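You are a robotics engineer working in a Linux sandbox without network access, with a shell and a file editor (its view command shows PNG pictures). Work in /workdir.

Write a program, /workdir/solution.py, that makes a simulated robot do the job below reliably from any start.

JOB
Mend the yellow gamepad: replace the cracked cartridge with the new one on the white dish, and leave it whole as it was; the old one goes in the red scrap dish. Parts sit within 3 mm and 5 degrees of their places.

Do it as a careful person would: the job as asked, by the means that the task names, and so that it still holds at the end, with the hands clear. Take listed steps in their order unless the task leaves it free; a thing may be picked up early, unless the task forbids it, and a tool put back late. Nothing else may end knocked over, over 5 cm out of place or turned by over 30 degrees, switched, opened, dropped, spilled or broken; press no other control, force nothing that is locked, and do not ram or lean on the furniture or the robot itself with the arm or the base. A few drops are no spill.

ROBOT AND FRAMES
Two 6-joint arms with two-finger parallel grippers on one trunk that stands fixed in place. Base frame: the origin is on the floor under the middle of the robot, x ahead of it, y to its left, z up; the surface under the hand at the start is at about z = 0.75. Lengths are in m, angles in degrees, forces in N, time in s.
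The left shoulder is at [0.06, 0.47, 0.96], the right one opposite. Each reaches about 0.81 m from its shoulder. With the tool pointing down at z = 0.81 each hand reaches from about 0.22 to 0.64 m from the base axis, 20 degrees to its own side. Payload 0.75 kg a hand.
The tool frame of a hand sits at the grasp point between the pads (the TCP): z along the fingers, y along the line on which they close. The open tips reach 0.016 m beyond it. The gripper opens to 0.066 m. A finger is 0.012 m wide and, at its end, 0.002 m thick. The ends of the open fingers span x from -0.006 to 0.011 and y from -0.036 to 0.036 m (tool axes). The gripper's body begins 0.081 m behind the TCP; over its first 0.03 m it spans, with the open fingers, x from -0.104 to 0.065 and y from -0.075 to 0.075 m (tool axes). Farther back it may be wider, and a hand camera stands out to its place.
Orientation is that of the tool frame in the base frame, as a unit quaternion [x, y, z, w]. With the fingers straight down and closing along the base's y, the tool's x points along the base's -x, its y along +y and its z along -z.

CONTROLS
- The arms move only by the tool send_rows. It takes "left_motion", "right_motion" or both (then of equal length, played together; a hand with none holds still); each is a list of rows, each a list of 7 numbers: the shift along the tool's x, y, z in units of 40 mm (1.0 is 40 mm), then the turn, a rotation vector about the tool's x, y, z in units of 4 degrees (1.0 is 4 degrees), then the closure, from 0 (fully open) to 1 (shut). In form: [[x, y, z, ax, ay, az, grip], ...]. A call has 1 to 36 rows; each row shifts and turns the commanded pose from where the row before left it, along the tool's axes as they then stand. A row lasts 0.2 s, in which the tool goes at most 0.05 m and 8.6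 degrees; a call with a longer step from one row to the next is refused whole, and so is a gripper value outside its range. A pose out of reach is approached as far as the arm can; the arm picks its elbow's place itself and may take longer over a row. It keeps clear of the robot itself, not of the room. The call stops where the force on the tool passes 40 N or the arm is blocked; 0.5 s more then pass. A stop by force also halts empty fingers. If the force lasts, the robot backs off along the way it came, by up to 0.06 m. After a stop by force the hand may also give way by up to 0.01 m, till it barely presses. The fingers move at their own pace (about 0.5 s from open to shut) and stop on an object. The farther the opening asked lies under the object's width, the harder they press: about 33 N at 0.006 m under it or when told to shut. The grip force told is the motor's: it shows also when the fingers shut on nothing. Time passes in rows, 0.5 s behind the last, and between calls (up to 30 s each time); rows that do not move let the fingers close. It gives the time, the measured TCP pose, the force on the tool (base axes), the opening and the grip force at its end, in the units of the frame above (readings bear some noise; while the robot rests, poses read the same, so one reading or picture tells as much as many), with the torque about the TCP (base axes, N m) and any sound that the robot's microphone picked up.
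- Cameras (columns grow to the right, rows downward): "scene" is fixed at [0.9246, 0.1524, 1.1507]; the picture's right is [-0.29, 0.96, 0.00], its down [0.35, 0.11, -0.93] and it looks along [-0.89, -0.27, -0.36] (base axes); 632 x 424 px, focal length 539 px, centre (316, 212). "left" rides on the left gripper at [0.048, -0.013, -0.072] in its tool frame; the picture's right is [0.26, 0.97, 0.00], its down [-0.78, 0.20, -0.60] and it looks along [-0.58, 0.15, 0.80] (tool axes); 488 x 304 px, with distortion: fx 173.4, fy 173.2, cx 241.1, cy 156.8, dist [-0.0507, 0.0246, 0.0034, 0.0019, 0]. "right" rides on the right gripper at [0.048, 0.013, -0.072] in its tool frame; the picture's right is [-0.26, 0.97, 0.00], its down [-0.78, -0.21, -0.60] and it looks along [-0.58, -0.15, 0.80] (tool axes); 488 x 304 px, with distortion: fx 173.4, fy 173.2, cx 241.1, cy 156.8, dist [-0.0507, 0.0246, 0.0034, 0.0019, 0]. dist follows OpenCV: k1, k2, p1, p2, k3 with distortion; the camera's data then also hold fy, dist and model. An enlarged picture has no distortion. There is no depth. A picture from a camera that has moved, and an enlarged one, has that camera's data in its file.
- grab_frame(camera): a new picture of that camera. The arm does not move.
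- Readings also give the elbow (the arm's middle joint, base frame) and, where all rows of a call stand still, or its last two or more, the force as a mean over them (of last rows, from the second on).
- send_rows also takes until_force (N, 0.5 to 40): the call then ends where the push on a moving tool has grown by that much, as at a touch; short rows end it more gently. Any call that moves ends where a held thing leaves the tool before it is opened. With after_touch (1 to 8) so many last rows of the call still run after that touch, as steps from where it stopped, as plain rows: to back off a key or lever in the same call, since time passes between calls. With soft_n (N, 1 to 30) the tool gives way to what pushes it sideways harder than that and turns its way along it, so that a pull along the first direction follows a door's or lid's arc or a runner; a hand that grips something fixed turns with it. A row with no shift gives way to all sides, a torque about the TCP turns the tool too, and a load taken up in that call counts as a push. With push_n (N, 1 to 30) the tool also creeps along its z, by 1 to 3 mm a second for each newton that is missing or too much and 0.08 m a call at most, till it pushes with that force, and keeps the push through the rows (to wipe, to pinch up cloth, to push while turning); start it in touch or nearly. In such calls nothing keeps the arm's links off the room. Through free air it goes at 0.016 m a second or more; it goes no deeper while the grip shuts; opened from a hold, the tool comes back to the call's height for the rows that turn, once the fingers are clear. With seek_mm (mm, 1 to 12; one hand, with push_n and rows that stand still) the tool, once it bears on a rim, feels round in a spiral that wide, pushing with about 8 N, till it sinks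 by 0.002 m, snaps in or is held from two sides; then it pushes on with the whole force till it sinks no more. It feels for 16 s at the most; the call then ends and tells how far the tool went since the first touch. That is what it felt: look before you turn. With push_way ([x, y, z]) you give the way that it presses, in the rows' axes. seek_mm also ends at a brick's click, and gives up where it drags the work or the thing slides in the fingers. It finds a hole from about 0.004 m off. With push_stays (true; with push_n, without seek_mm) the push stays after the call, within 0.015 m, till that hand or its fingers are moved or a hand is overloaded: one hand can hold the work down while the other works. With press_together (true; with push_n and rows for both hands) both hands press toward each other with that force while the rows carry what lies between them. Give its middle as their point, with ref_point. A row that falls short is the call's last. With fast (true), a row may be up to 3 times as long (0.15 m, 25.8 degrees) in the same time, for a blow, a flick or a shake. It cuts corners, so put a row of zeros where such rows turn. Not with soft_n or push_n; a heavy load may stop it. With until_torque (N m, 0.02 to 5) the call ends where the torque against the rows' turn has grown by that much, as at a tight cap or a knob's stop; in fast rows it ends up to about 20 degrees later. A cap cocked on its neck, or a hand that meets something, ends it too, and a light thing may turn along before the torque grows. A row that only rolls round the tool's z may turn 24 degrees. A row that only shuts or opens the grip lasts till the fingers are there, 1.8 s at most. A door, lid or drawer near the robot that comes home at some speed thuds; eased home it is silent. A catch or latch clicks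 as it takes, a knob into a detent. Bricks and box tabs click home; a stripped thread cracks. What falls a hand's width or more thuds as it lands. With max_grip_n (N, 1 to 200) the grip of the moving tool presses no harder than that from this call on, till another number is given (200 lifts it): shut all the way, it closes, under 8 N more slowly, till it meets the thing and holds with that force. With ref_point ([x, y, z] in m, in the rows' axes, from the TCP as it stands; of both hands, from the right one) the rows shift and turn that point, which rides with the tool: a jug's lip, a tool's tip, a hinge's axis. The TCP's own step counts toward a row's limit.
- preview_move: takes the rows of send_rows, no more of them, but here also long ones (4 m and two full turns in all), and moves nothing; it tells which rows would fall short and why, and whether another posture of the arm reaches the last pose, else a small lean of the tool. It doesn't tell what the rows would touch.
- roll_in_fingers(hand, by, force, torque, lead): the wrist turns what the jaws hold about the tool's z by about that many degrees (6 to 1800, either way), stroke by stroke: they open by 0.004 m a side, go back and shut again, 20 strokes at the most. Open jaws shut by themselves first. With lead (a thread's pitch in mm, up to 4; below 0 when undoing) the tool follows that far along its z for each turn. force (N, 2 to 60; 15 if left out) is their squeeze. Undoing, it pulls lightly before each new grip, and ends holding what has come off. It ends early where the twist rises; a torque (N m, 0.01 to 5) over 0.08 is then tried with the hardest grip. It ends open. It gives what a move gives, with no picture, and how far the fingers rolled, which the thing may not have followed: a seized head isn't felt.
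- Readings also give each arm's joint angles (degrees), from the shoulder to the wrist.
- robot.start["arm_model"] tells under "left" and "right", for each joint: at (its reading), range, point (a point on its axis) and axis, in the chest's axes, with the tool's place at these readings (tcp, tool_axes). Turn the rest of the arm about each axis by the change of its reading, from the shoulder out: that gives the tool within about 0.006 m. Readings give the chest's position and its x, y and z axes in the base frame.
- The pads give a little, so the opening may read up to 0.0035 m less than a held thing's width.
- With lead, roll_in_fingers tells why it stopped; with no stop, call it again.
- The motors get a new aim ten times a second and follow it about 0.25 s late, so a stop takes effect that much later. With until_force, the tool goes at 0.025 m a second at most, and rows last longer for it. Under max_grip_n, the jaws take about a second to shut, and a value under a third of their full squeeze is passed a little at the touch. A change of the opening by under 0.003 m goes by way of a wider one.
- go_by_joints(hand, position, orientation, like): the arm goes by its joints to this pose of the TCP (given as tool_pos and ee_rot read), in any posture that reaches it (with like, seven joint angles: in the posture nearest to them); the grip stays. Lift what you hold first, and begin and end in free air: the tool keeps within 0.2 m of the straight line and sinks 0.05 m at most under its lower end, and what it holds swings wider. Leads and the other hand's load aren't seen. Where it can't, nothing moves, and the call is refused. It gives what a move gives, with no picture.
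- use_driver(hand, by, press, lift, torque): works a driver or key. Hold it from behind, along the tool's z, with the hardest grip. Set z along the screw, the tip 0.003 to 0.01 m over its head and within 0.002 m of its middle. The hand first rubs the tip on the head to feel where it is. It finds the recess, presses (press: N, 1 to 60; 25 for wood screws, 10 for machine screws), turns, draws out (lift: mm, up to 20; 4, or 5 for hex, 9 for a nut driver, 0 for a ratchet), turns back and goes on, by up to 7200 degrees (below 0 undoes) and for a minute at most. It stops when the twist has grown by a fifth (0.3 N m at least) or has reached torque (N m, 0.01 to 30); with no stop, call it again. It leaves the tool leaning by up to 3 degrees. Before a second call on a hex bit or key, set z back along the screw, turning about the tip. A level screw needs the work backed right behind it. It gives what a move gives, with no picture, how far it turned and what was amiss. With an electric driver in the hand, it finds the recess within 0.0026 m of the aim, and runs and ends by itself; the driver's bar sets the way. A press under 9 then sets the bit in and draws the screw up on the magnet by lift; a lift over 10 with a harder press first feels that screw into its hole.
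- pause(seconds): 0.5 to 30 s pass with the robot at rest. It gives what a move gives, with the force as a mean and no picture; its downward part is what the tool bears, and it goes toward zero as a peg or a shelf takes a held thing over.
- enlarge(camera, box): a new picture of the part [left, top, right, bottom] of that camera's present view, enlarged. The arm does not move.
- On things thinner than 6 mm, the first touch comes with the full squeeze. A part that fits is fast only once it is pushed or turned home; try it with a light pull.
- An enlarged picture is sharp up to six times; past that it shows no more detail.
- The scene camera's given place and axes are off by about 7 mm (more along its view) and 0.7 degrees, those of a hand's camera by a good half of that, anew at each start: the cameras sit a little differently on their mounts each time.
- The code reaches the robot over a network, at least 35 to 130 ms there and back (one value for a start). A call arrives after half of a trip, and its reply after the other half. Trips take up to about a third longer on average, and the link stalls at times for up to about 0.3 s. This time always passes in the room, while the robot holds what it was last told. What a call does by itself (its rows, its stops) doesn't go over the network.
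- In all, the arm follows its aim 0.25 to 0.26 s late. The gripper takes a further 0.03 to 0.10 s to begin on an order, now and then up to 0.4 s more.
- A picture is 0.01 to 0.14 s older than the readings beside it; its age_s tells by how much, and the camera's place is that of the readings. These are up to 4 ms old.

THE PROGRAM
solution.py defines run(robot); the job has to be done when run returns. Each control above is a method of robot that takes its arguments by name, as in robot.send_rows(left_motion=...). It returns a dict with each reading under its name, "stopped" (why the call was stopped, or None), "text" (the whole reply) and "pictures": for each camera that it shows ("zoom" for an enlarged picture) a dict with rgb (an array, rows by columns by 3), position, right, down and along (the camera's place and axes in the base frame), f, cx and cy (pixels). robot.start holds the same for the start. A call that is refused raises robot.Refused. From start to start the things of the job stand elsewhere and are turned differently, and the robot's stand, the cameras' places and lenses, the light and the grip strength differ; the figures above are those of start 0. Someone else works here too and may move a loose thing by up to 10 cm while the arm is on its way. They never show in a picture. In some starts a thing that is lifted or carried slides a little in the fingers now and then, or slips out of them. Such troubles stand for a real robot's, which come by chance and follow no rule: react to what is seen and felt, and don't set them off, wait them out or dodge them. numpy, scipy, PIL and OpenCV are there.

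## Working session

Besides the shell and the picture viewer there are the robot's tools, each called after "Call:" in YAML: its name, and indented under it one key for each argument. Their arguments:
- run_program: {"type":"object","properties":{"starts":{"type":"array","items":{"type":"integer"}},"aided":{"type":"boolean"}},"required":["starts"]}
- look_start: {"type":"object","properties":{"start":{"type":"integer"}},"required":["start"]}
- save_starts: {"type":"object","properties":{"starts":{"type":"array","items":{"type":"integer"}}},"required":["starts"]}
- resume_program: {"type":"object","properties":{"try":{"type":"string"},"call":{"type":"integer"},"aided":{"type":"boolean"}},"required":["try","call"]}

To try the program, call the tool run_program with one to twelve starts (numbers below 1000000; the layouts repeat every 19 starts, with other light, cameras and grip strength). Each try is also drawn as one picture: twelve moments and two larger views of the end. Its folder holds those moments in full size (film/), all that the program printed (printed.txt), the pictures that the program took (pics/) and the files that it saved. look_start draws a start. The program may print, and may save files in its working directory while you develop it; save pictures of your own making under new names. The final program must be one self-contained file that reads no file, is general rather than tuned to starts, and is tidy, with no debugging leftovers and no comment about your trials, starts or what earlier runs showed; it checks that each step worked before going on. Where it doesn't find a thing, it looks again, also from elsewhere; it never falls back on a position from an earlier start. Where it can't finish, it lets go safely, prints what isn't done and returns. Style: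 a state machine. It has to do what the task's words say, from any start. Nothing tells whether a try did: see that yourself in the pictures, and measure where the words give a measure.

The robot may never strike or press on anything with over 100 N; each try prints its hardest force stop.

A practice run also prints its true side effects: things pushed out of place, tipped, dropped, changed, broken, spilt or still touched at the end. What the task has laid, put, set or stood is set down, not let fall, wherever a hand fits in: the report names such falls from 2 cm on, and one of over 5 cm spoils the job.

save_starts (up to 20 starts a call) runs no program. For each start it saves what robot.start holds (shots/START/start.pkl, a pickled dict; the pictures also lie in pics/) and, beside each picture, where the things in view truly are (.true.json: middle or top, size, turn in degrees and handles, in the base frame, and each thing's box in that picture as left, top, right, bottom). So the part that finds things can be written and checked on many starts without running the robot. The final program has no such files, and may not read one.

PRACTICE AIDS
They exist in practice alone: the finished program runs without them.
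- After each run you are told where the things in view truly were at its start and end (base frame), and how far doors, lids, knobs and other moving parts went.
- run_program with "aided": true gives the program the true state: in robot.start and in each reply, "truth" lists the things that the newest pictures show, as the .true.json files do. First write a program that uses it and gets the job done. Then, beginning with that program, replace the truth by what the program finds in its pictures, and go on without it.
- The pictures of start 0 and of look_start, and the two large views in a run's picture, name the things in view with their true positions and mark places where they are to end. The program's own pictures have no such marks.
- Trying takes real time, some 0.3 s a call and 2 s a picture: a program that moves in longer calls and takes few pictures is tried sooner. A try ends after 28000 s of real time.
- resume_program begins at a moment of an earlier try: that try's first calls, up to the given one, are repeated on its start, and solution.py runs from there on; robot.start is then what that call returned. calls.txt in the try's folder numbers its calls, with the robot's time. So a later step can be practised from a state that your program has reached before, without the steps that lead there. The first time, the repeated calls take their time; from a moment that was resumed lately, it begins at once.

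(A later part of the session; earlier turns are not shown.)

Call:
run_program:
  starts: [3]
  aided: true

```text
start 3: the program ran to its end; ended at 2 s after 4 calls; force stops 0; side effects: none; picture: runs/003_start3/film.png
truly, at the start (base frame, m): yellow gamepad middle [0.328, -0.185, 0.765], turned -92.0 degrees; cartridge middle [0.44, -0.024, 0.764], turned -166.0 degrees; stick cover middle [0.333, -0.185, 0.781], turned -92.0 degrees; thumb grip middle [0.334, -0.163, 0.796], turned -92.0 degrees; thumb grip middle [0.333, -0.207, 0.796], turned -92.0 degrees; red scrap dish top [0.323, -0.026, 0.754], turned -81.0 degrees; red scrap dish middle [0.323, -0.026, 0.758], turned -81.0 degrees; white dish middle [0.448, -0.188, 0.754], turned -90.0 degrees; iron's power key middle [0.578, -0.334, 0.772], slid to -0.0 (shut 0.0, open 0.002); service card middle [0.519, -0.225, 0.79], turned -90.0 degrees; cordless soldering iron middle [0.578, -0.333, 0.762], turned -90.0 degrees; soldering tray middle [0.615, -0.34, 0.757], turned -90.0 degrees; kitchen scale middle [0.66, -0.08, 0.759], turned -90.0 degrees; green circuit board middle [0.642, -0.39, 0.756], turned -90.0 degrees
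truly, at the end (base frame, m): yellow gamepad middle [0.328, -0.185, 0.765], turned -92.0 degrees; cartridge middle [0.44, -0.024, 0.764], turned -166.0 degrees; stick cover middle [0.333, -0.185, 0.781], turned -92.0 degrees; thumb grip middle [0.334, -0.163, 0.796], turned -92.0 degrees; thumb grip middle [0.333, -0.207, 0.796], turned -92.0 degrees; red scrap dish top [0.323, -0.026, 0.754], turned -81.0 degrees; red scrap dish middle [0.323, -0.026, 0.758], turned -81.0 degrees; white dish middle [0.448, -0.188, 0.754], turned -90.0 degrees; iron's power key middle [0.578, -0.334, 0.772], slid to -0.0 (shut 0.0, open 0.002); service card middle [0.519, -0.225, 0.79], turned -90.0 degrees; cordless soldering iron middle [0.578, -0.333, 0.762], turned -90.0 degrees; soldering tray middle [0.615, -0.34, 0.757], turned -90.0 degrees; kitchen scale middle [0.66, -0.08, 0.759], turned -90.0 degrees; green circuit board middle [0.642, -0.39, 0.756], turned -90.0 degrees
truly, parts that move: iron's power key slides from 0 (shut) to 2 (open) mm: -0 at the start, -0 to -0 on the way, -0 at the end
[0.0, 0.0, 1.0]]
dict_keys(['stopped', 'text', 'time_s', 'left_tool_pos', 'left_ee_rot', 'left_contact_force', 'left_torque', 'left_finger_gap', 'left_grip_force', 'left_joint angles', 'left_elbow', 'right_tool_pos', 'right_ee_rot', 'right_contact_force', 'right_torque', 'right_finger_gap', 'right_grip_force', 'right_joint angles', 'right_elbow', "left joints allow a turn about the tool's z of", 'chest position', 'chest axes', 'truth', 'pictures']) dict_keys([])
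[{'name': 'yellow gamepad', 'centre': [0.328, -0.185, 0.765], 'size': [0.153, 0.096, 0.029], 'yaw': -92.0, 'tilt': 0, 'foot_top_z': [0.75, 0.779]}, {'name': 'cartridge', 'centre': [0.44, -0.024, 0.764], 'size': [0.022, 0.022, 0.028], 'yaw': -166.0, 'tilt': 0, 'foot_top_z': [0.75, 0.778]}, {'name': 'stick cover', 'centre': [0.333, -0.185, 0.781], 'size': [0.076, 0.03, 0.01], 'yaw': -92.0, 'tilt': 0, 'foot_top_z': [0.776, 0.787]}, {'name': 'thumb grip', 'centre': [0.334, -0.163, 0.796], 'size': [0.021, 0.021, 0.017], 'yaw': -92.0, 'tilt': 0, 'foot_top_z': [0.787, 0.804]}, {'name': 'thumb grip', 'centre': [0.333, -0.207, 0.796], 'size': [0.021, 0.021, 0.017], 'yaw': -92.0, 'tilt': 0, 'foot_top_z': [0.787, 0.804]}, {'name': 'red scrap dish', 'top': [0.323, -0.026, 0.754], 'size': [0.069, 0.059], 'yaw': -81.0}, {'name': 'red scrap dish', 'centre': [0.323, -0.026, 0.758], 'size': [0.075, 0.065, 0.016], 'yaw': -81.0, 'tilt': 0, 'foot_top_z': [0.75, 0.766]}, {'name': 'white dish', 'centre': [0.448, -0.188, 0.754], 'size': [0.075, 0.065, 0.008], 'yaw': -90.0, 'tilt': 0, 'foot_top_z': [0.75, 0.758]}, {'name': "iron's power key", 'centre': [0.578, -0.334, 0.772], 'handles': [[0.578, -0.334, 0.773]], 'moves': 'slides', 'axis': [0.0, 0.0, -1.0], 'now': -0.0, 'shut_open': [0.0, 0.002]}, {'name': 'service card', 'centre': [0.519, -0.225, 0.79], 'size': [0.125, 0.05, 0.081], 'yaw': -90.0, 'tilt': 0, 'foot_top_z': [0.75, 0.831]}, {'name': 'cordless soldering iron', 'centre': [0.578, -0.333, 0.762], 'size': [0.169, 0.022, 0.019], 'yaw': -90.0, 'tilt': 0, 'foot_top_z': [0.753, 0.772]}, {'name': 'soldering tray', 'centre': [0.615, -0.34, 0.757], 'size': [0.22, 0.124, 0.015], 'yaw': -90.0, 'tilt': 0, 'foot_top_z': [0.75, 0.765]}, {'name': 'kitchen scale', 'centre': [0.66, -0.08, 0.759], 'size':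 [0.17, 0.22, 0.018], 'yaw': -90.0, 'tilt': 0, 'foot_top_z': [0.75, 0.768]}, {'name': 'green circuit board', 'centre': [0.642, -0.39, 0.756], 'size': [0.064, 0.042, 0.006], 'yaw': -90.0, 'tilt': 0, 'foot_top_z': [0.753, 0.759]}]
```

```bash
cd /workdir; ls -R runs/003_start3; cut -c1-400 runs/003_start3/printed.txt; cat runs/003_start3/calls.txt
```

```text
runs/003_start3:
calls.txt
film
film.png
pics
printed.txt
solution.py

runs/003_start3/film:
00_0s.png
01_0s.png
02_0s.png
03_0s.png
04_0s.png
05_0s.png
06_2s.png
07_2s.png
08_2s.png
09_2s.png
10_2s.png
11_2s.png

runs/003_start3/pics:
000_left.json
000_left.png
000_right.json
000_right.png
000_scene.json
000_scene.png
001_zoom.json
001_zoom.png
002_zoom.json
002_zoom.png
003_zoom.json
003_zoom.png
[('yellow gamepad', [0.328, -0.185, 0.765]), ('cartridge', [0.44, -0.024, 0.764]), ('stick cover', [0.333, -0.185, 0.781]), ('thumb grip', [0.334, -0.163, 0.796]), ('thumb grip', [0.333, -0.207, 0.796]), ('red scrap dish', None), ('red scrap dish', [0.323, -0.026, 0.758]), ('white dish', [0.448, -0.188, 0.754]), ("iron's power key", [0.578, -0.334, 0.772]), ('service card', [0.519, -0.225, 0.79]),
['Refused', '__class__', '__delattr__', '__dict__', '__dir__', '__doc__', '__eq__', '__firstlineno__', '__format__', '__ge__', '__getattr__', '__getattribute__', '__getstate__', '__gt__', '__hash__', '__init__', '__init_subclass__', '__le__', '__lt__', '__module__', '__ne__', '__new__', '__reduce__', '__reduce_ex__', '__repr__', '__setattr__', '__sizeof__', '__static_attributes__', '__str__', '__s
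pad {'position': array([ 0.0392, -0.8057,  1.2233]), 'right': array([ 0.931 , -0.3651,  0.    ]), 'down': array([-0.1379, -0.3517, -0.9259]), 'along': array([ 0.338 ,  0.862 , -0.3778]), 'f': 2245.1, 'cx': 200.4, 'cy': -223.6, 'age_s': 0.135, 'rgb': (424, 632, 3)}
3.85 times; it has an f, cx and cy of its own
cart {'position': array([ 0.0392, -0.8057,  1.2233]), 'right': array([ 0.931 , -0.3651,  0.    ]), 'down': array([-0.1379, -0.3517, -0.9259]), 'along': array([ 0.338 ,  0.862 , -0.3778]), 'f': 6174.1, 'cx': -235.2, 'cy': -381.6, 'age_s': 0.128, 'rgb': (424, 632, 3)}
10.60 times; it has an f, cx and cy of its own
card {'position': array([ 0.0392, -0.8057,  1.2233]), 'right': array([ 0.931 , -0.3651,  0.    ]), 'down': array([-0.1379, -0.3517, -0.9259]), 'along': array([ 0.338 ,  0.862 , -0.3778]), 'f': 2245.1, 'cx': -320.0, 'cy': -142.6, 'age_s': 0.12, 'rgb': (424, 632, 3)}
3.85 times; it has an f, cx and cy of its own
time_s: 1.7
left_tool_pos: [0.3506, 0.0259, 0.9548]
left_ee_rot: [0.003, 1.0, 0.006, -0.006]
left_contact_force: [3.1, -4.8, 1.6]
left_torque: [0.15, 0.04, 0.03]
left_finger_gap: 0.0659
left_grip_force: 0.0
left_joint angles: [56.7, 38.7, 0.0, 51.7, 0.2, 90.5, 56.3]
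left_elbow: [0.188, 0.274, 1.1568]
right_tool_pos: [0.3699, -0.3903, 1.0281]
right_ee_rot: [-0.001, 1.0, -0.003, -0.007]
right_contact_force: [-1.3, -1.0, -1.0]
right_torque: [0.02, -0.16, -0.01]
right_finger_gap: 0.0659
right_grip_force: 0.1
right_joint angles: [14.5, -6.5, 0.0, 103.6, -0.1, 83.7, 14.3]
right_elbow: [0.084, -0.4639, 1.2651]
left joints allow a turn about the tool's z of: [230.0, -110.0]
chest position: [-0.0001, 0.0, 0.9601]
chest axes: [[1.0, 0.0, 0.0], [0.0, 1.0, 0.0], [0.0, 0.0, 1.0]]
dict_keys(['stopped', 'text', 'time_s', 'left_tool_pos', 'left_ee_rot', 'left_contact_force', 'left_torque', 'left_finger_gap', 'left_grip_force', 'left_joint angles', 'left_elbow', 'right_tool_pos', 'right_ee_rot', 'right_contact_force', 'right_torque', 'right_finger_gap', 'right_grip_force', 'right_joint angles', 'right_elbow', "left joints allow a turn about the tool's z of", 'chest position', 
[{'name': 'yellow gamepad', 'centre': [0.328, -0.185, 0.765], 'size': [0.153, 0.096, 0.029], 'yaw': -92.0, 'tilt': 0, 'foot_top_z': [0.75, 0.779]}, {'name': 'cartridge', 'centre': [0.44, -0.024, 0.764], 'size': [0.022, 0.022, 0.028], 'yaw': -166.0, 'tilt': 0, 'foot_top_z': [0.75, 0.778]}, {'name': 'stick cover', 'centre': [0.333, -0.185, 0.781], 'size': [0.076, 0.03, 0.01], 'yaw': -92.0, 'tilt': 0
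1 0.1 s enlarge
2 0.3 s enlarge
3 0.4 s enlarge
4 1.7 s send_rows
```

```bash
cd /workdir; cat > tile.py <<'EOF'
import sys
from PIL import Image, ImageDraw
out=sys.argv[1]; nc=int(sys.argv[2]); files=sys.argv[3:]
scale=1.0
if files[0].startswith('s='): scale=float(files[0][2:]); files=files[1:]
ims=[Image.open(f).convert('RGB') for f in files]
ims=[im.resize((int(im.width*scale),int(im.height*scale)),Image.LANCZOS) if scale!=1 else im for im in ims]
w=max(i.width for i in ims); h=max(i.height for i in ims)
W=Image.new('RGB',(w*nc,h*((len(ims)+nc-1)//nc)))
for k,(im,f) in enumerate(zip(ims,files)):
    W.paste(im,((k%nc)*w,(k//nc)*h))
    ImageDraw.Draw(W).text(((k%nc)*w+2,(k//nc)*h+2),f.split('/')[-1],fill=(0,255,0))
W.save(out)
EOF
python3 tile.py tmp/a.png 2 runs/003_start3/pics/00[123]_zoom.png runs/003_start3/film/11_2s.png
```

```text
(no output)
```

View /workdir/tmp/a.png

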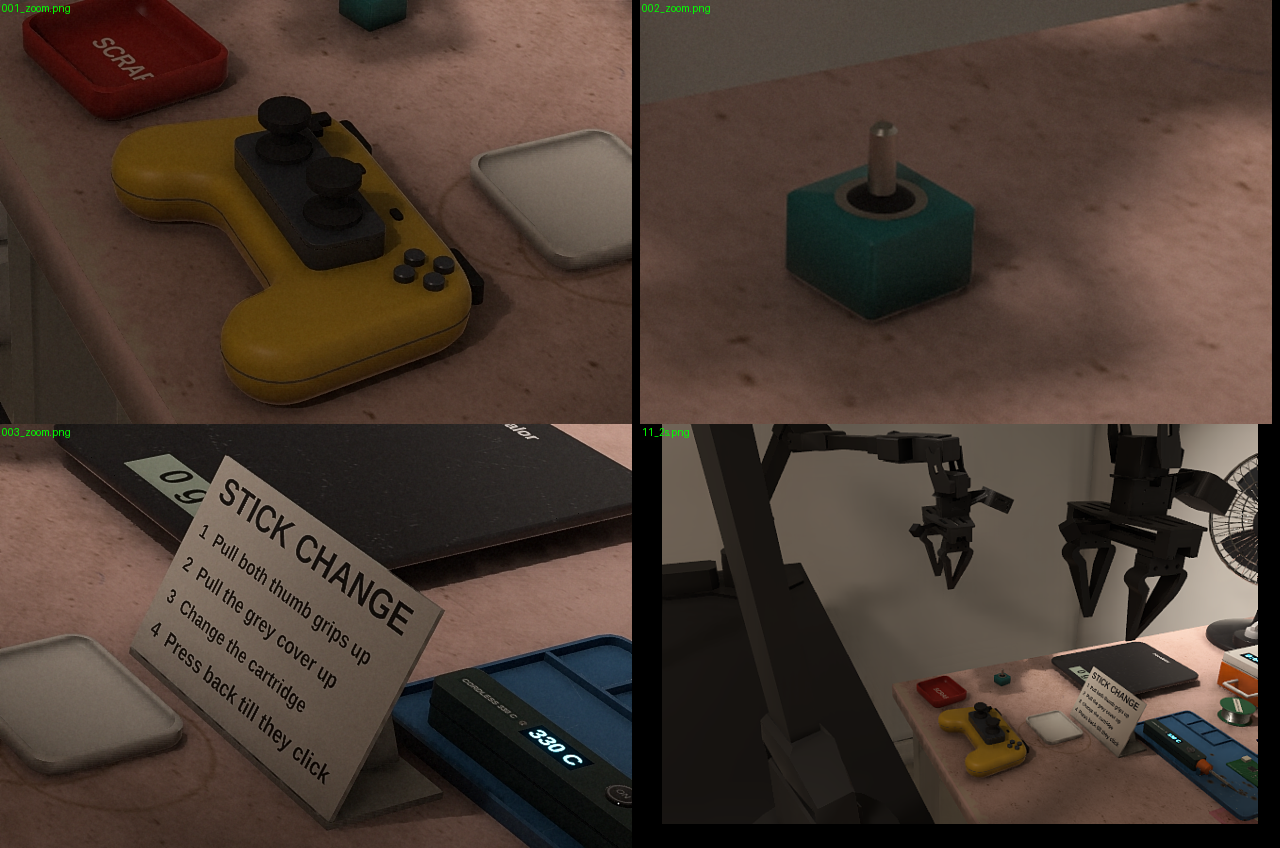

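```bash
cd /workdir; cat > solution.py <<'EOF'
import numpy as np
from scipy.spatial.transform import Rotation as Rot
np.set_printoptions(precision=2,suppress=True,linewidth=200)
def run(robot):
    s=robot.start
    h='right'
    def P(r): return np.array(r[h+'_tool_pos']),Rot.from_quat(r[h+'_ee_rot'])
    R0=Rot.from_quat([0,1,0,0])
    def show(tag,r):
        p,R=P(r)
        print(tag,'t',r['time_s'],p*1000,np.degrees((R*R0.inv()).as_rotvec()),'F',r[h+'_contact_force'],r[h+'_joint angles'],r['stopped'])
    show('start',s)
    def rows(rs,**k):
        r=robot.send_rows(**{h+'_motion':rs},**k); return r
    r=rows([[0,0,0,0,0,0,0]]); show('zero',r)
    r=rows([[0,0,0,0,0,0,0]]); show('zero',r)
    r=rows([[0,.5,.5,0,0,0,0]]*7); show('y+140 z-140',r)
    print(r['text'])
    for i in range(3):
        r=rows([[0,0,0,0,0,0,0]]); show('zero',r)
    r=robot.pause(seconds=1); show('pause',r)
    for ax,nm in enumerate('xyz'):
        for sg in (1,-1):
            for i in range(6):
                v=[0]*7; v[ax]=sg*1/40
                r=rows([v]); show(f'{nm}{sg:+d}mm',r)
    for ax,nm in enumerate('xyz'):
        for sg in (1,-1):
            for i in range(2):
                v=[0]*7; v[ax]=sg*10/40
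                r=rows([v]); show(f'{nm}{sg*10:+d}mm',r)
    for ax,nm in enumerate('xyz'):
        for sg in (1,-1):
            for i in range(3):
                v=[0]*7; v[ax+3]=sg*1/4
                r=rows([v]); show(f'r{nm}{sg:+d}deg',r)
    r=robot.preview_move(right_motion=[[1,0,0,0,0,0,0]]); print(r)
    robot.grab_frame(camera='right')
EOF
```

```text
(no output)
```

Call:
run_program:
  starts: [3]

```text
start 3: the program ran to its end; ended at 65 s after 75 calls; force stops 0; side effects: none; picture: runs/004_start3/film.png
truly, at the start (base frame, m): yellow gamepad middle [0.328, -0.185, 0.765], turned -92.0 degrees; cartridge middle [0.44, -0.024, 0.764], turned -166.0 degrees; stick cover middle [0.333, -0.185, 0.781], turned -92.0 degrees; thumb grip middle [0.334, -0.163, 0.796], turned -92.0 degrees; thumb grip middle [0.333, -0.207, 0.796], turned -92.0 degrees; red scrap dish top [0.323, -0.026, 0.754], turned -81.0 degrees; red scrap dish middle [0.323, -0.026, 0.758], turned -81.0 degrees; white dish middle [0.448, -0.188, 0.754], turned -90.0 degrees; iron's power key middle [0.578, -0.334, 0.772], slid to -0.0 (shut 0.0, open 0.002); service card middle [0.519, -0.225, 0.79], turned -90.0 degrees; cordless soldering iron middle [0.578, -0.333, 0.762], turned -90.0 degrees; soldering tray middle [0.615, -0.34, 0.757], turned -90.0 degrees; kitchen scale middle [0.66, -0.08, 0.759], turned -90.0 degrees; green circuit board middle [0.642, -0.39, 0.756], turned -90.0 degrees
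truly, at the end (base frame, m): yellow gamepad middle [0.328, -0.185, 0.765], turned -92.0 degrees; cartridge middle [0.44, -0.024, 0.764], turned -166.0 degrees; stick cover middle [0.333, -0.185, 0.781], turned -92.0 degrees; thumb grip middle [0.334, -0.163, 0.796], turned -92.0 degrees; thumb grip middle [0.333, -0.207, 0.796], turned -92.0 degrees; red scrap dish top [0.323, -0.026, 0.754], turned -81.0 degrees; white dish middle [0.448, -0.188, 0.754], turned -90.0 degrees; service card middle [0.519, -0.225, 0.79], turned -90.0 degrees; red scrap dish middle [0.323, -0.026, 0.758], turned -81.0 degrees; cordless soldering iron middle [0.578, -0.333, 0.762], turned -90.0 degrees; iron's power key middle [0.578, -0.334, 0.772], slid to -0.0 (shut 0.0, open 0.002); kitchen scale tare button middle [0.574, -0.135, 0.769], slid to -0.0 (shut 0.0, open 0.002); soldering tray middle [0.615, -0.34, 0.757], turned -90.0 degrees; green circuit board middle [0.642, -0.39, 0.756], turned -90.0 degrees; kitchen scale middle [0.66, -0.08, 0.759], turned -90.0 degrees; solder reel middle [0.729, -0.278, 0.762], turned -130.0 degrees
truly, parts that move: iron's power key slides from 0 (shut) to 2 (open) mm: -0 at the start, -0 to -0 on the way, -0 at the end; kitchen scale tare button slides from 0 (shut) to 2 (open) mm: -0 at the start, -0 to -0 on the way, -0 at the end
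09.1, -0.1, 58.3, 35.4] None
z-10mm t 49.1 [ 365.3 -252.8  877.7] [-1.37  1.72  0.11] F [0.1, 0.7, -4.1] [35.5, 13.6, 0.0, 108.7, -0.1, 59.9, 35.4] None
rx+1deg t 50.0 [ 366.7 -254.2  880.3] [-1.95  1.49  0.  ] F [-0.6, -0.8, -2.8] [35.5, 13.6, 0.0, 108.1, -0.8, 60.7, 35.8] None
rx+1deg t 50.8 [ 367.9 -253.5  883.8] [-2.86  1.15 -0.11] F [-0.4, -1.6, -1.2] [36.0, 13.6, 0.0, 107.4, -1.9, 61.6, 37.0] None
rx+1deg t 51.7 [ 368.  -253.4  885.2] [-3.44  0.92 -0.11] F [-3.0, -1.8, -1.7] [36.3, 13.6, 0.0, 107.1, -2.6, 62.2, 37.6] None
rx-1deg t 52.6 [ 367.8 -252.1  885.2] [-3.21  0.92  0.  ] F [0.0, 0.1, 0.1] [36.4, 13.6, 0.0, 107.1, -2.3, 62.1, 37.5] None
rx-1deg t 53.5 [ 369.6 -250.3  884.7] [-2.06  0.69  0.11] F [3.8, 2.8, 0.6] [36.0, 13.6, 0.0, 107.2, -1.4, 61.1, 36.5] None
rx-1deg t 54.3 [ 369.2 -251.3  882.9] [-1.26  1.26  0.11] F [3.4, 2.2, -1.4] [35.4, 13.5, 0.0, 107.6, -0.3, 60.7, 35.4] None
ry+1deg t 55.3 [ 368.7 -251.4  883. ] [-0.69  1.83  0.23] F [1.1, 1.1, -1.1] [35.1, 13.5, 0.0, 107.6, 0.5, 60.8, 34.5] None
ry+1deg t 56.1 [ 366.9 -251.7  884.8] [-0.69  2.64  0.34] F [-3.0, -1.8, -2.4] [34.9, 13.5, 0.0, 107.3, 1.0, 61.9, 34.1] None
ry+1deg t 57.0 [ 366.6 -251.4  887.4] [-0.69  3.32  0.34] F [-4.2, -1.7, -0.8] [34.8, 13.6, 0.0, 106.6, 1.5, 63.0, 33.7] None
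ry-1deg t 57.8 [ 367.8 -251.6  887.3] [-0.69  3.09  0.34] F [-0.5, -0.5, -0.1] [34.7, 13.6, 0.0, 106.6, 1.3, 62.8, 33.7] None
ry-1deg t 58.8 [ 369.7 -251.8  885.6] [-0.69  2.29  0.11] F [3.1, 1.3, 0.1] [34.8, 13.6, 0.0, 107.0, 0.8, 61.8, 34.2] None
ry-1deg t 59.6 [ 369.3 -251.7  882. ] [-1.15  1.37  0.11] F [4.9, 3.0, -1.3] [35.3, 13.6, 0.0, 107.7, -0.1, 60.4, 35.1] None
rz+1deg t 60.5 [ 369.3 -251.8  882.3] [-1.15  1.37 -0.8 ] F [3.8, 3.4, -0.6] [35.3, 13.5, 0.0, 107.8, -0.1, 60.4, 36.1] None
rz+1deg t 61.4 [ 369.4 -251.7  882.3] [-1.03  1.26 -1.6 ] F [3.8, 3.2, -0.9] [35.3, 13.5, 0.0, 107.8, -0.1, 60.3, 36.9] None
rz+1deg t 62.2 [ 369.2 -251.8  882. ] [-1.03  1.26 -2.75] F [4.5, 3.1, -0.6] [35.3, 13.5, 0.0, 107.9, -0.1, 60.2, 38.0] None
rz-1deg t 63.1 [ 369.2 -251.8  882.2] [-0.92  1.15 -2.18] F [4.5, 3.2, -1.3] [35.3, 13.4, 0.0, 108.0, -0.1, 60.2, 37.5] None
rz-1deg t 64.0 [ 369. -252.  882.] [-1.03  1.15 -1.49] F [5.0, 3.0, -1.0] [35.3, 13.4, 0.0, 108.1, -0.1, 60.1, 36.8] None
rz-1deg t 64.8 [ 368.9 -252.   882. ] [-0.92  1.15 -0.11] F [3.9, 2.0, -1.7] [35.3, 13.4, 0.0, 108.1, -0.1, 60.1, 35.4] None
{'stopped': None, 'text': 'every row is in reach', 'every row is in reach': '', 'pictures': {}}
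```

```bash
cd /workdir; cut -c1-600 runs/004*/printed.txt
```

```text
start t 0.0 [ 370.  -390.3 1028. ] [-0.34  0.69  0.11] F [0.0, -0.4, -1.1] [14.5, -6.5, 0.0, 103.6, -0.1, 83.7, 14.4] None
zero t 0.8 [ 369.8 -390.3 1028. ] [-0.34  0.8   0.11] F [-1.4, -0.8, -0.4] [14.5, -6.5, 0.0, 103.6, -0.1, 83.7, 14.3] None
zero t 1.7 [ 369.9 -390.3 1028.1] [-0.34  0.8   0.11] F [-1.7, -0.6, -1.1] [14.5, -6.5, 0.0, 103.6, -0.1, 83.7, 14.3] None
y+140 z-140 t 3.7 [ 366.4 -254.8  888.1] [-0.8   1.03  0.46] F [-4.2, -2.5, 1.1] [35.1, 12.1, 0.0, 108.6, 0.0, 60.7, 34.8] None
time_s: 3.7
left_tool_pos: [0.3502, 0.0264, 0.9649]
left_ee_rot: [0.003, 1.0, 0.007, -0.007]
left_contact_force: [0.4, -1.0, 0.9]
left_torque: [0.06, -0.02, -0.01]
left_finger_gap: 0.0659
left_grip_force: 0.0
left_joint angles: [56.7, 38.7, 0.0, 49.8, 0.2, 92.6, 56.4]
left_elbow: [0.188, 0.274, 1.1568]
right_tool_pos: [0.3664, -0.2548, 0.8881]
right_ee_rot: [-0.004, 1.0, -0.007, -0.009]
right_contact_force: [-4.2, -2.5, 1.1]
right_torque: [-0.09, 0.08, 0.04]
right_finger_gap: 0.0659
right_grip_force: 0.1
right_joint angles: [35.1, 12.1, 0.0, 108.6, 0.0, 60.7, 34.8]
right_elbow: [0.1589, -0.3998, 1.2409]
right joints allow a turn about the tool's z of: [140.0, -210.0]
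chest position: [-0.0001, 0.0, 0.9601]
chest axes: [[1.0, 0.0, 0.0], [0.0, 1.0, 0.0], [0.0, 0.0, 1.0]]
zero t 4.6 [ 366.8 -254.5  887.9] [-0.8   1.03  0.34] F [-3.4, -2.6, 1.3] [35.1, 12.2, 0.0, 108.5, 0.0, 60.6, 34.8] None
zero t 5.4 [ 367.  -254.2  887.7] [-0.8   1.03  0.34] F [-3.5, -2.7, 1.3] [35.1, 12.2, 0.0, 108.5, 0.0, 60.6, 34.8] None
zero t 6.3 [ 367.2 -254.1  887.8] [-0.69  1.03  0.34] F [-3.4, -2.4, 0.5] [35.2, 12.2, 0.0, 108.5, 0.0, 60.6, 34.8] None
pause t 7.9 [ 367.4 -253.9  887.9] [-0.69  0.92  0.34] F [-2.6, -1.5, 0.3] [35.2, 12.2, 0.0, 108.4, 0.0, 60.6, 34.8] None
x+1mm t 8.8 [ 367.5 -253.7  887.9] [-0.69  0.92  0.34] F [-2.2, -1.6, 0.4] [35.2, 12.2, 0.0, 108.4, 0.0, 60.6, 34.9] None
x+1mm t 9.6 [ 367.4 -253.4  888. ] [-0.69  0.92  0.23] F [-1.3, -1.9, 0.3] [35.2, 12.3, 0.0, 108.4, 0.0, 60.6, 35.0] None
x+1mm t 10.5 [ 367.1 -252.6  887.9] [-0.69  0.92  0.23] F [-0.1, 0.4, 1.1] [35.3, 12.3, 0.0, 108.4, 0.0, 60.5, 35.1] None
x+1mm t 11.3 [ 367.1 -252.5  887.9] [-0.57  0.8   0.23] F [1.9, 1.0, 1.2] [35.3, 12.3, 0.0, 108.4, 0.0, 60.5, 35.1] None
x+1mm t 12.2 [ 365.9 -252.2  887.1] [-0.69  0.92  0.23] F [2.9, 1.7, 1.2] [35.5, 12.3, 0.0, 108.5, 0.0, 60.4, 35.2] None
x+1mm t 13.1 [ 364.8 -252.7  886.1] [-0.8   1.15  0.11] F [3.3, 1.5, 0.7] [35.5, 12.3, 0.0, 108.8, 0.0, 60.3, 35.3] None
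x-1mm t 13.9 [ 364.4 -252.3  886.1] [-0.8   1.15  0.11] F [1.5, 1.1, 0.2] [35.6, 12.2, 0.0, 108.8, 0.0, 60.3, 35.4] None
x-1mm t 14.8 [ 364.4 -252.3  886.1] [-0.8   1.15  0.11] F [-0.1, -0.5, -0.8] [35.6, 12.2, 0.0, 108.8, 0.0, 60.3, 35.4] None
x-1mm t 15.7 [ 364.5 -252.3  886.2] [-0.8   1.03  0.11] F [-0.4, -0.3, 0.2] [35.6, 12.2, 0.0, 108.8, 0.0, 60.3, 35.4] None
x-1mm t 16.6 [ 364.7 -252.3  886.2] [-0.8   1.03  0.23] F [-1.8, -1.4, -0.5] [35.5, 12.2, 0.0, 108.8, 0.0, 60.3, 35.3] None
x-1mm t 17.4 [ 364.9 -252.4  886.3] [-0.8   1.03  0.23] F [-3.1, -0.4, 0.1] [35.5, 12.2, 0.0, 108.8, 0.0, 60.3, 35.3] None
x-1mm t 18.3 [ 366.4 -252.   887.1] [-0.57  0.8   0.23] F [-3.6, -2.3, -0.7] [35.4, 12.3, 0.0, 108.6, 0.0, 60.3, 35.2] None
y+1mm t 19.1 [ 367.2 -251.4  887.2] [-0.57  0.8   0.23] F [-4.2, -2.9, -0.6] [35.4, 12.4, 0.0, 108.3, 0.0, 60.3, 35.2] None
y+1mm t 20.0 [ 367.4 -251.3  887.3] [-0.57  0.8   0.23] F [-3.8, -2.8, 0.2] [35.4, 12.4, 0.0, 108.3, 0.0, 60.3, 35.2] None
y+1mm t 20.9 [ 367.5 -251.2  887.3] [-0.57  0.8   0.23] F [-3.2, -2.9, -0.6] [35.4, 12.5, 0.0, 108.3, 0.0, 60.3, 35.2] None
y+1mm t 21.7 [ 368.6 -250.4  887.2] [-0.46  0.69  0.11] F [-3.5, -4.4, -0.1] [35.4, 12.6, 0.0, 108.0, 0.0, 60.3, 35.3] None
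y+1mm t 22.6 [ 369.  -249.2  887.5] [-0.46  0.69  0.11] F [-3.4, -2.1, -0.5] [35.6, 12.7, 0.0, 107.8, 0.0, 60.3, 35.4] None
y+1mm t 23.4 [ 368.9 -248.9  887.6] [-0.46  0.69  0.11] F [-3.8, -3.1, -0.3] [35.6, 12.8, 0.0, 107.7, 0.0, 60.4, 35.5] None
y-1mm t 24.3 [ 369.  -248.7  887.7] [-0.46  0.69  0.11] F [-3.5, -3.1, -0.4] [35.6, 12.8, 0.0, 107.7, 0.0, 60.4, 35.5] None
y-1mm t 25.1 [ 369.1 -248.8  887.6] [-0.46  0.57  0.11] F [-1.8, -2.7, 1.1] [35.6, 12.8, 0.0, 107.7, 0.0, 60.4, 35.5] None
y-1mm t 26.0 [ 369.1 -248.7  887.6] [-0.46  0.57  0.11] F [-0.1, -1.3, 0.4] [35.6, 12.8, 0.0, 107.7, 0.0, 60.4, 35.5] None
y-1mm t 26.9 [ 369.1 -248.7  887.6] [-0.46  0.69  0.11] F [-0.2, 0.1, 0.3] [35.6, 12.8, 0.0, 107.7, 0.0, 60.4, 35.5] None
y-1mm t 27.7 [ 369.1 -248.9  887.6] [-0.46  0.69  0.11] F [0.5, 0.4, -0.4] [35.6, 12.8, 0.0, 107.7, 0.0, 60.4, 35.4] None
y-1mm t 28.6 [ 369.4 -249.3  887.7] [-0.46  0.69  0.23] F [2.2, 2.2, -1.1] [35.5, 12.8, 0.0, 107.7, 0.0, 60.4, 35.3] None
z+1mm t 29.4 [ 369.3 -250.5  887.1] [-0.57  0.8   0.23] F [1.0, 1.7, 1.4] [35.4, 12.8, 0.0, 107.8, 0.0, 60.4, 35.2] None
z+1mm t 30.3 [ 369.4 -250.5  886.9] [-0.46  0.69  0.23] F [1.6, 1.8, 1.1] [35.4, 12.8, 0.0, 107.9, 0.0, 60.3, 35.2] None
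z+1mm t 31.1 [ 369.7 -250.3  886.7] [-0.46  0.57  0.23] F [0.4, 1.4, 1.0] [35.4, 12.8, 0.0, 107.9, 0.0, 60.1, 35.2] None
z+1mm t 32.0 [ 370.  -250.2  886.2] [-0.46  0.46  0.23] F [0.3, 1.7, 1.0] [35.4, 12.8, 0.0, 108.0, 0.0, 59.9, 35.2] None
z+1mm t 32.9 [ 370.1 -250.3  885.3] [-0.46  0.34  0.23] F [1.4, 1.9, 2.5] [35.4, 12.8, 0.0, 108.1, -0.1, 59.7, 35.2] None
z+1mm t 33.7 [ 370.  -250.2  884.9] [-0.34  0.23  0.23] F [0.9, 0.9, 1.5] [35.4, 12.8, 0.0, 108.2, -0.1, 59.4, 35.2] None
z-1mm t 34.6 [ 369.9 -250.2  884.7] [-0.34  0.23  0.23] F [-0.6, 0.1, 0.7] [35.4, 12.8, 0.0, 108.3, -0.1, 59.4, 35.2] None
z-1mm t 35.4 [ 369.9 -250.3  884.6] [-0.34  0.23  0.23] F [-0.6, 0.0, 0.3] [35.4, 12.8, 0.0, 108.3, -0.1, 59.4, 35.2] None
z-1mm t 36.3 [ 369.4 -250.7  884.5] [-0.46  0.46  0.23] F [-1.7, -0.4, -0.4] [35.4, 12.8, 0.0, 108.3, -0.1, 59.6, 35.2] None
z-1mm t 37.1 [ 368.9 -251.1  884.5] [-0.57  0.57  0.23] F [-0.4, -0.2, -0.2] [35.4, 12.8, 0.0, 108.3, -0.1, 59.8, 35.2] None
z-1mm t 38.0 [ 368.5 -251.2  884.7] [-0.57  0.69  0.23] F [0.2, 0.6, -1.1] [35.4, 12.8, 0.0, 108.3, -0.1, 59.9, 35.2] None
z-1mm t 38.8 [ 368.  -251.6  884.8] [-0.69  0.92  0.23] F [-1.1, -0.7, -1.1] [35.4, 12.8, 0.0, 108.3, -0.1, 60.1, 35.2] None
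x+10mm t 39.7 [ 360.1 -253.   882.5] [-1.15  1.37  0.11] F [5.4, 3.1, -1.0] [35.9, 12.2, 0.0, 109.7, -0.1, 59.9, 35.8] None
x+10mm t 40.6 [ 350.5 -252.1  883.3] [-1.03  1.26  0.23] F [4.7, 3.4, -1.0] [36.9, 10.9, 0.0, 111.4, -0.1, 59.3, 36.7] None
x-10mm t 41.4 [ 356.8 -252.3  887.1] [-0.57  0.69  0.11] F [-3.5, -1.4, -0.5] [36.3, 10.9, 0.0, 110.5, -0.1, 59.5, 36.2] None
x-10mm t 42.2 [ 366.3 -252.1  887. ] [-0.57  0.57  0.11] F [-3.9, -2.1, 0.3] [35.5, 12.2, 0.0, 108.7, -0.1, 60.0, 35.4] None
y+10mm t 43.1 [ 368.1 -243.   887.1] [-0.46  0.46  0.23] F [-2.6, -2.2, 0.1] [36.4, 13.2, 0.0, 107.1, -0.1, 60.4, 36.2] None
y+10mm t 44.0 [ 367.6 -233.5  887. ] [-0.57  0.46  0.23] F [-3.9, -2.5, -0.6] [37.6, 14.1, 0.0, 105.8, -0.1, 60.9, 37.4] None
y-10mm t 44.8 [ 368.7 -239.4  885.2] [-0.8   0.92  0.11] F [4.0, 2.6, -0.3] [36.8, 14.1, 0.0, 106.3, -0.1, 60.9, 36.7] None
y-10mm t 45.7 [ 368.8 -250.   881.8] [-1.15  1.26  0.  ] F [4.1, 4.0, -0.7] [35.5, 13.7, 0.0, 107.6, -0.1, 60.5, 35.5] None
z+10mm t 46.5 [ 369.3 -249.3  878.5] [-0.57  0.57  0.11] F [1.4, 1.3, 0.6] [35.5, 13.7, 0.0, 108.4, -0.1, 58.8, 35.4] None
z+10mm t 47.4 [ 370.  -249.   871.9] [-0.34  0.23  0.11] F [0.2, 1.5, 1.6] [35.5, 14.2, 0.0, 109.1, -0.1, 57.1, 35.4] None
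z-10mm t 48.2 [ 366.4 -251.9  871.6] [-1.03  1.15  0.11] F [-0.1, -0.4, -1.8] [35.5, 14.2, 0.0, 109.1, -0.1, 58.3, 35.4] None
z-10mm t 49.1 [ 365.3 -252.8  877.7] [-1.37  1.72  0.11] F [0.1, 0.7, -4.1] [35.5, 13.6, 0.0, 108.7, -0.1, 59.9, 35.4] None
rx+1deg t 50.0 [ 366.7 -254.2  880.3] [-1.95  1.49  0.  ] F [-0.6, -0.8, -2.8] [35.5, 13.6, 0.0, 108.1, -0.8, 60.7, 35.8] None
rx+1deg t 50.8 [ 367.9 -253.5  883.8] [-2.86  1.15 -0.11] F [-0.4, -1.6, -1.2] [36.0, 13.6, 0.0, 107.4, -1.9, 61.6, 37.0] None
rx+1deg t 51.7 [ 368.  -253.4  885.2] [-3.44  0.92 -0.11] F [-3.0, -1.8, -1.7] [36.3, 13.6, 0.0, 107.1, -2.6, 62.2, 37.6] None
rx-1deg t 52.6 [ 367.8 -252.1  885.2] [-3.21  0.92  0.  ] F [0.0, 0.1, 0.1] [36.4, 13.6, 0.0, 107.1, -2.3, 62.1, 37.5] None
rx-1deg t 53.5 [ 369.6 -250.3  884.7] [-2.06  0.69  0.11] F [3.8, 2.8, 0.6] [36.0, 13.6, 0.0, 107.2, -1.4, 61.1, 36.5] None
rx-1deg t 54.3 [ 369.2 -251.3  882.9] [-1.26  1.26  0.11] F [3.4, 2.2, -1.4] [35.4, 13.5, 0.0, 107.6, -0.3, 60.7, 35.4] None
ry+1deg t 55.3 [ 368.7 -251.4  883. ] [-0.69  1.83  0.23] F [1.1, 1.1, -1.1] [35.1, 13.5, 0.0, 107.6, 0.5, 60.8, 34.5] None
ry+1deg t 56.1 [ 366.9 -251.7  884.8] [-0.69  2.64  0.34] F [-3.0, -1.8, -2.4] [34.9, 13.5, 0.0, 107.3, 1.0, 61.9, 34.1] None
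ry+1deg t 57.0 [ 366.6 -251.4  887.4] [-0.69  3.32  0.34] F [-4.2, -1.7, -0.8] [34.8, 13.6, 0.0, 106.6, 1.5, 63.0, 33.7] None
ry-1deg t 57.8 [ 367.8 -251.6  887.3] [-0.69  3.09  0.34] F [-0.5, -0.5, -0.1] [34.7, 13.6, 0.0, 106.6, 1.3, 62.8, 33.7] None
ry-1deg t 58.8 [ 369.7 -251.8  885.6] [-0.69  2.29  0.11] F [3.1, 1.3, 0.1] [34.8, 13.6, 0.0, 107.0, 0.8, 61.8, 34.2] None
ry-1deg t 59.6 [ 369.3 -251.7  882. ] [-1.15  1.37  0.11] F [4.9, 3.0, -1.3] [35.3, 13.6, 0.0, 107.7, -0.1, 60.4, 35.1] None
rz+1deg t 60.5 [ 369.3 -251.8  882.3] [-1.15  1.37 -0.8 ] F [3.8, 3.4, -0.6] [35.3, 13.5, 0.0, 107.8, -0.1, 60.4, 36.1] None
rz+1deg t 61.4 [ 369.4 -251.7  882.3] [-1.03  1.26 -1.6 ] F [3.8, 3.2, -0.9] [35.3, 13.5, 0.0, 107.8, -0.1, 60.3, 36.9] None
rz+1deg t 62.2 [ 369.2 -251.8  882. ] [-1.03  1.26 -2.75] F [4.5, 3.1, -0.6] [35.3, 13.5, 0.0, 107.9, -0.1, 60.2, 38.0] None
rz-1deg t 63.1 [ 369.2 -251.8  882.2] [-0.92  1.15 -2.18] F [4.5, 3.2, -1.3] [35.3, 13.4, 0.0, 108.0, -0.1, 60.2, 37.5] None
rz-1deg t 64.0 [ 369. -252.  882.] [-1.03  1.15 -1.49] F [5.0, 3.0, -1.0] [35.3, 13.4, 0.0, 108.1, -0.1, 60.1, 36.8] None
rz-1deg t 64.8 [ 368.9 -252.   882. ] [-0.92  1.15 -0.11] F [3.9, 2.0, -1.7] [35.3, 13.4, 0.0, 108.1, -0.1, 60.1, 35.4] None
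{'stopped': None, 'text': 'every row is in reach', 'every row is in reach': '', 'pictures': {}}
```

```bash
cd /workdir; cat > base0.py <<'EOF'
import numpy as np, pickle, cv2
from scipy.spatial.transform import Rotation as Rot
np.set_printoptions(precision=2,suppress=True,linewidth=200)
DOWN=Rot.from_quat([0,1,0,0])
def yawR(deg): return Rot.from_euler('z',deg,degrees=True)*DOWN
class Arm:
    def __init__(s,robot,h):
        s.robot,s.h=robot,h
        s.r=robot.start
        s.grip=0.0 if s.r[h+'_grip_force']<2 and s.gap>0.06 else 1.0
        s.cp,s.cR=s.p.copy(),s.R
    @property
    def p(s): return np.array(s.r[s.h+'_tool_pos'])
    @property
    def R(s): return Rot.from_quat(s.r[s.h+'_ee_rot'])
    @property
    def gap(s): return s.r[s.h+'_finger_gap']
    @property
    def F(s): return np.array(s.r[s.h+'_contact_force'])
    def show(s,tag):
        r=s.r;h=s.h
        extra=[l for l in r['text'].split('\n') if not l.startswith(('left','right','chest','time_s'))]
        print(tag,'t',r['time_s'],s.p*1000,np.degrees((s.R*DOWN.inv()).as_rotvec()),'F',r[h+'_contact_force'],'gap',s.gap,r[h+'_grip_force'],r['stopped'],extra)
    def rows_to(s,p,R,step=0.025,turn=6.,n=None):
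        rv=(s.cR.inv()*R).as_rotvec()
        n=n or int(max(1,np.ceil(np.linalg.norm(p-s.cp)/step),np.ceil(np.degrees(np.linalg.norm(rv))/turn)))
        d=(p-s.cp)/n; out=[]
        for i in range(n):
            out.append([*(s.cR.inv().apply(d)/0.04),*(np.degrees(rv)/n/4),s.grip])
            s.cR=s.cR*Rot.from_rotvec(rv/n)
        s.cp=np.array(p,float)
        return out
    def send(s,rows,**k):
        for i in range(0,len(rows),36):
            s.r=s.robot.send_rows(**{s.h+'_motion':[[float(x) for x in r] for r in rows[i:i+36]]},**k)
            if s.r['stopped']: break
        return s.r
    def go(s,p,R=None,step=0.025,**k):
        return s.send(s.rows_to(np.array(p,float),R or s.cR,step),**k)
    def by(s,d,step=0.025,**k):
        return s.go(s.cp+np.array(d),None,step,**k)
    def close(s,g,**k):
        s.grip=g
        return s.send([[0,0,0,0,0,0,g]],**k)
    def dither(s,amp=0.008,n=10,decay=0.8):
        p0=s.cp.copy(); rows=[]
        for i in range(n):
            a=amp*decay**i*(-1)**i
            rows+=s.rows_to(p0+a*np.array([1,0.3,1]),s.cR,n=1)+[[0,0,0,0,0,0,s.grip]]
        rows+=s.rows_to(p0,s.cR,n=1)
        return s.send(rows)
N=[0]
def keep(r,tag):
    N[0]+=1
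    pickle.dump(r,open(f'{tag}.pkl','wb'))
    return r
def truth(r,name): return [t for t in r['truth'] if t['name']==name and 'centre' in t]
def showtruth(r):
    print('   ',[(t['name'][:9],t['centre'],t['yaw'],t['tilt']) for t in r['truth'] if 'centre' in t and any(k in t['name'] for k in ('gamepad','cartridge','cover','grip'))])
EOF
cat base0.py > solution.py; cat >> solution.py <<'EOF'
def run(robot):
    a=Arm(robot,'right')
    a.go([0.333,-0.185,0.88],DOWN); a.show('above'); a.r=robot.pause(seconds=10); a.show('paused')
    keep(robot.grab_frame(camera='right'),'f1')
    keep(robot.enlarge(camera='right',box=[130,0,374,152]),'z1')
    a.go([0.333,-0.185,0.83],DOWN); a.show('above'); a.r=robot.pause(seconds=10); a.show('paused')
    keep(robot.grab_frame(camera='right'),'f2')
    keep(robot.enlarge(camera='right',box=[130,50,374,202]),'z2')
    a.close(0.6); a.show('closed')
    keep(robot.enlarge(camera='right',box=[130,90,374,242]),'z3')
    a.close(1); a.show('closed')
    keep(robot.enlarge(camera='right',box=[130,90,374,242]),'z4')
    keep(robot.enlarge(camera='scene',box=[220,200,460,360]),'z5')
EOF
```

```text
(no output)
```

Call:
run_program:
  starts: [3]
  aided: true

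```text
start 3: the program ran to its end; ended at 29 s after 13 calls; force stops 0; side effects: none; picture: runs/005_start3/film.png
truly, at the start (base frame, m): yellow gamepad middle [0.328, -0.185, 0.765], turned -92.0 degrees; cartridge middle [0.44, -0.024, 0.764], turned -166.0 degrees; stick cover middle [0.333, -0.185, 0.781], turned -92.0 degrees; thumb grip middle [0.334, -0.163, 0.796], turned -92.0 degrees; thumb grip middle [0.333, -0.207, 0.796], turned -92.0 degrees; red scrap dish top [0.323, -0.026, 0.754], turned -81.0 degrees; red scrap dish middle [0.323, -0.026, 0.758], turned -81.0 degrees; white dish middle [0.448, -0.188, 0.754], turned -90.0 degrees; iron's power key middle [0.578, -0.334, 0.772], slid to -0.0 (shut 0.0, open 0.002); service card middle [0.519, -0.225, 0.79], turned -90.0 degrees; cordless soldering iron middle [0.578, -0.333, 0.762], turned -90.0 degrees; soldering tray middle [0.615, -0.34, 0.757], turned -90.0 degrees; kitchen scale middle [0.66, -0.08, 0.759], turned -90.0 degrees; green circuit board middle [0.642, -0.39, 0.756], turned -90.0 degrees
truly, at the end (base frame, m): yellow gamepad middle [0.328, -0.185, 0.765], turned -92.0 degrees; cartridge middle [0.44, -0.024, 0.764], turned -166.0 degrees; stick cover middle [0.333, -0.185, 0.781], turned -92.0 degrees; thumb grip middle [0.334, -0.163, 0.796], turned -92.0 degrees; thumb grip middle [0.333, -0.207, 0.796], turned -92.0 degrees; red scrap dish top [0.323, -0.026, 0.754], turned -81.0 degrees; white dish middle [0.448, -0.188, 0.754], turned -90.0 degrees; red scrap dish middle [0.323, -0.026, 0.758], turned -81.0 degrees; service card middle [0.519, -0.225, 0.79], turned -90.0 degrees; cordless soldering iron middle [0.578, -0.333, 0.762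], turned -90.0 degrees; iron's power key middle [0.578, -0.334, 0.772], slid to -0.0 (shut 0.0, open 0.002); soldering tray middle [0.615, -0.34, 0.757], turned -90.0 degrees; kitchen scale middle [0.66, -0.08, 0.759], turned -90.0 degrees; green circuit board middle [0.642, -0.39, 0.756], turned -90.0 degrees; solder reel middle [0.729, -0.278, 0.762], turned -130.0 degrees; blue circuit board middle [0.735, -0.36, 0.753], turned -90.0 degrees
truly, parts that move: iron's power key slides from 0 (shut) to 2 (open) mm: -0 at the start, -0 to -0 on the way, -0 at the end; kitchen scale tare button slides from 0 (shut) to 2 (open) mm: -0 at the start, -0 to -0 on the way, -0 at the end
above t 2.9 [ 332.5 -187.7  880.7] [-0.69  0.34  0.  ] F [-1.8, -2.8, 0.9] gap 0.0659 0.1 None []
paused t 13.6 [ 333.7 -186.5  880.7] [-0.46  0.    0.11] F [-0.4, -0.3, 0.5] gap 0.0659 0.1 None []
above t 15.2 [ 335.9 -184.1  834.5] [ 0.   -0.46  0.11] F [0.5, 1.1, 1.8] gap 0.0659 0.0 None []
paused t 25.8 [ 335.2 -185.1  832.4] [-0.23 -0.34  0.11] F [-1.1, -0.3, 1.6] gap 0.0659 0.0 None []
closed t 27.2 [ 335.6 -185.6  832.2] [-0.34 -0.46  0.  ] F [-1.1, -1.7, 1.4] gap 0.0259 0.0 None []
closed t 28.4 [ 335.3 -185.4  832. ] [-0.34 -0.34  0.  ] F [-0.7, -2.0, 0.3] gap 0.0 26.3 None []
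```

```bash
cd /workdir; ls runs/005*/ runs/005*/pics; cat runs/005*/pics/*zoom.json; python3 tile.py tmp/a.png 3 runs/005*/pics/00[1-9]*.png
```

```text
runs/005_start3/:
calls.txt
f1.pkl
f2.pkl
film
film.png
pics
printed.txt
solution.py
z1.pkl
z2.pkl
z3.pkl
z4.pkl
z5.pkl

runs/005_start3/pics:
000_left.json
000_left.png
000_right.json
000_right.png
000_scene.json
000_scene.png
004_right.json
004_right.png
005_zoom.json
005_zoom.png
009_right.json
009_right.png
010_zoom.json
010_zoom.png
012_zoom.json
012_zoom.png
014_zoom.json
014_zoom.png
015_zoom.json
015_zoom.png
{"position": [0.2856, -0.1729, 0.9529], "right": [0.2553, 0.9668, -0.0061], "down": [0.7752, -0.2011, 0.5989], "along": [0.5779, -0.1576, -0.8008], "f": 336.5, "cx": 223.7, "cy": 317.0, "age_s": 0.121}{"position": [0.2868, -0.1721, 0.9045], "right": [0.2552, 0.9669, -0.001], "down": [0.7728, -0.2034, 0.6013], "along": [0.5811, -0.1542, -0.7991], "f": 336.5, "cx": 223.4, "cy": 217.2, "age_s": 0.107}{"position": [0.2869, -0.1724, 0.9042], "right": [0.2563, 0.9666, -0.0029], "down": [0.7712, -0.2027, 0.6034], "along": [0.5827, -0.1569, -0.7974], "f": 338.1, "cx": 222.9, "cy": 136.7, "age_s": 0.125}{"position": [0.2868, -0.1722, 0.904], "right": [0.2573, 0.9664, -0.0028], "down": [0.7719, -0.2038, 0.6021], "along": [0.5813, -0.1571, -0.7984], "f": 338.1, "cx": 222.9, "cy": 136.7, "age_s": 0.13}{"position": [0.0392, -0.8057, 1.2233], "right": [0.931, -0.3651, 0.0], "down": [-0.1379, -0.3517, -0.9259], "along": [0.338, 0.862, -0.3778], "f": 1533.8, "cx": 252.8, "cy": 32.9, "age_s": 0.11}
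```

View /workdir/tmp/a.png

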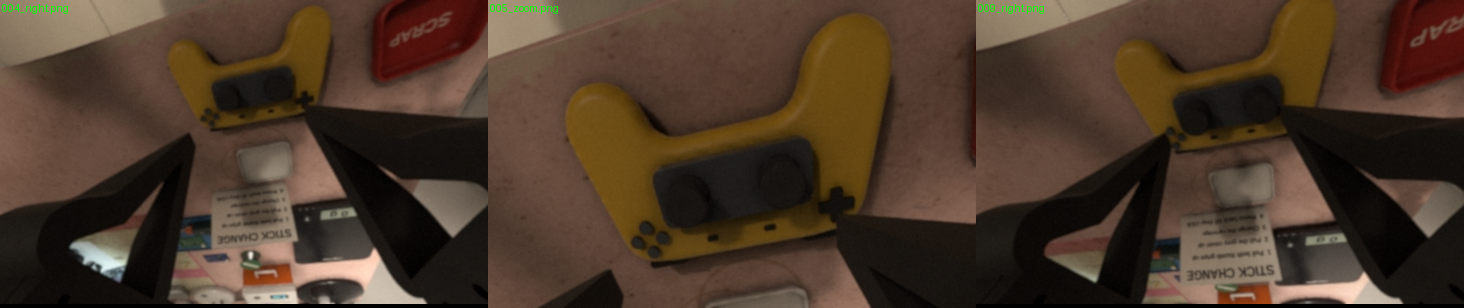

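```bash
cd /workdir; python3 tile.py tmp/a.png 2 s=1.5 runs/005*/pics/01*.png
```

```text
(no output)
```

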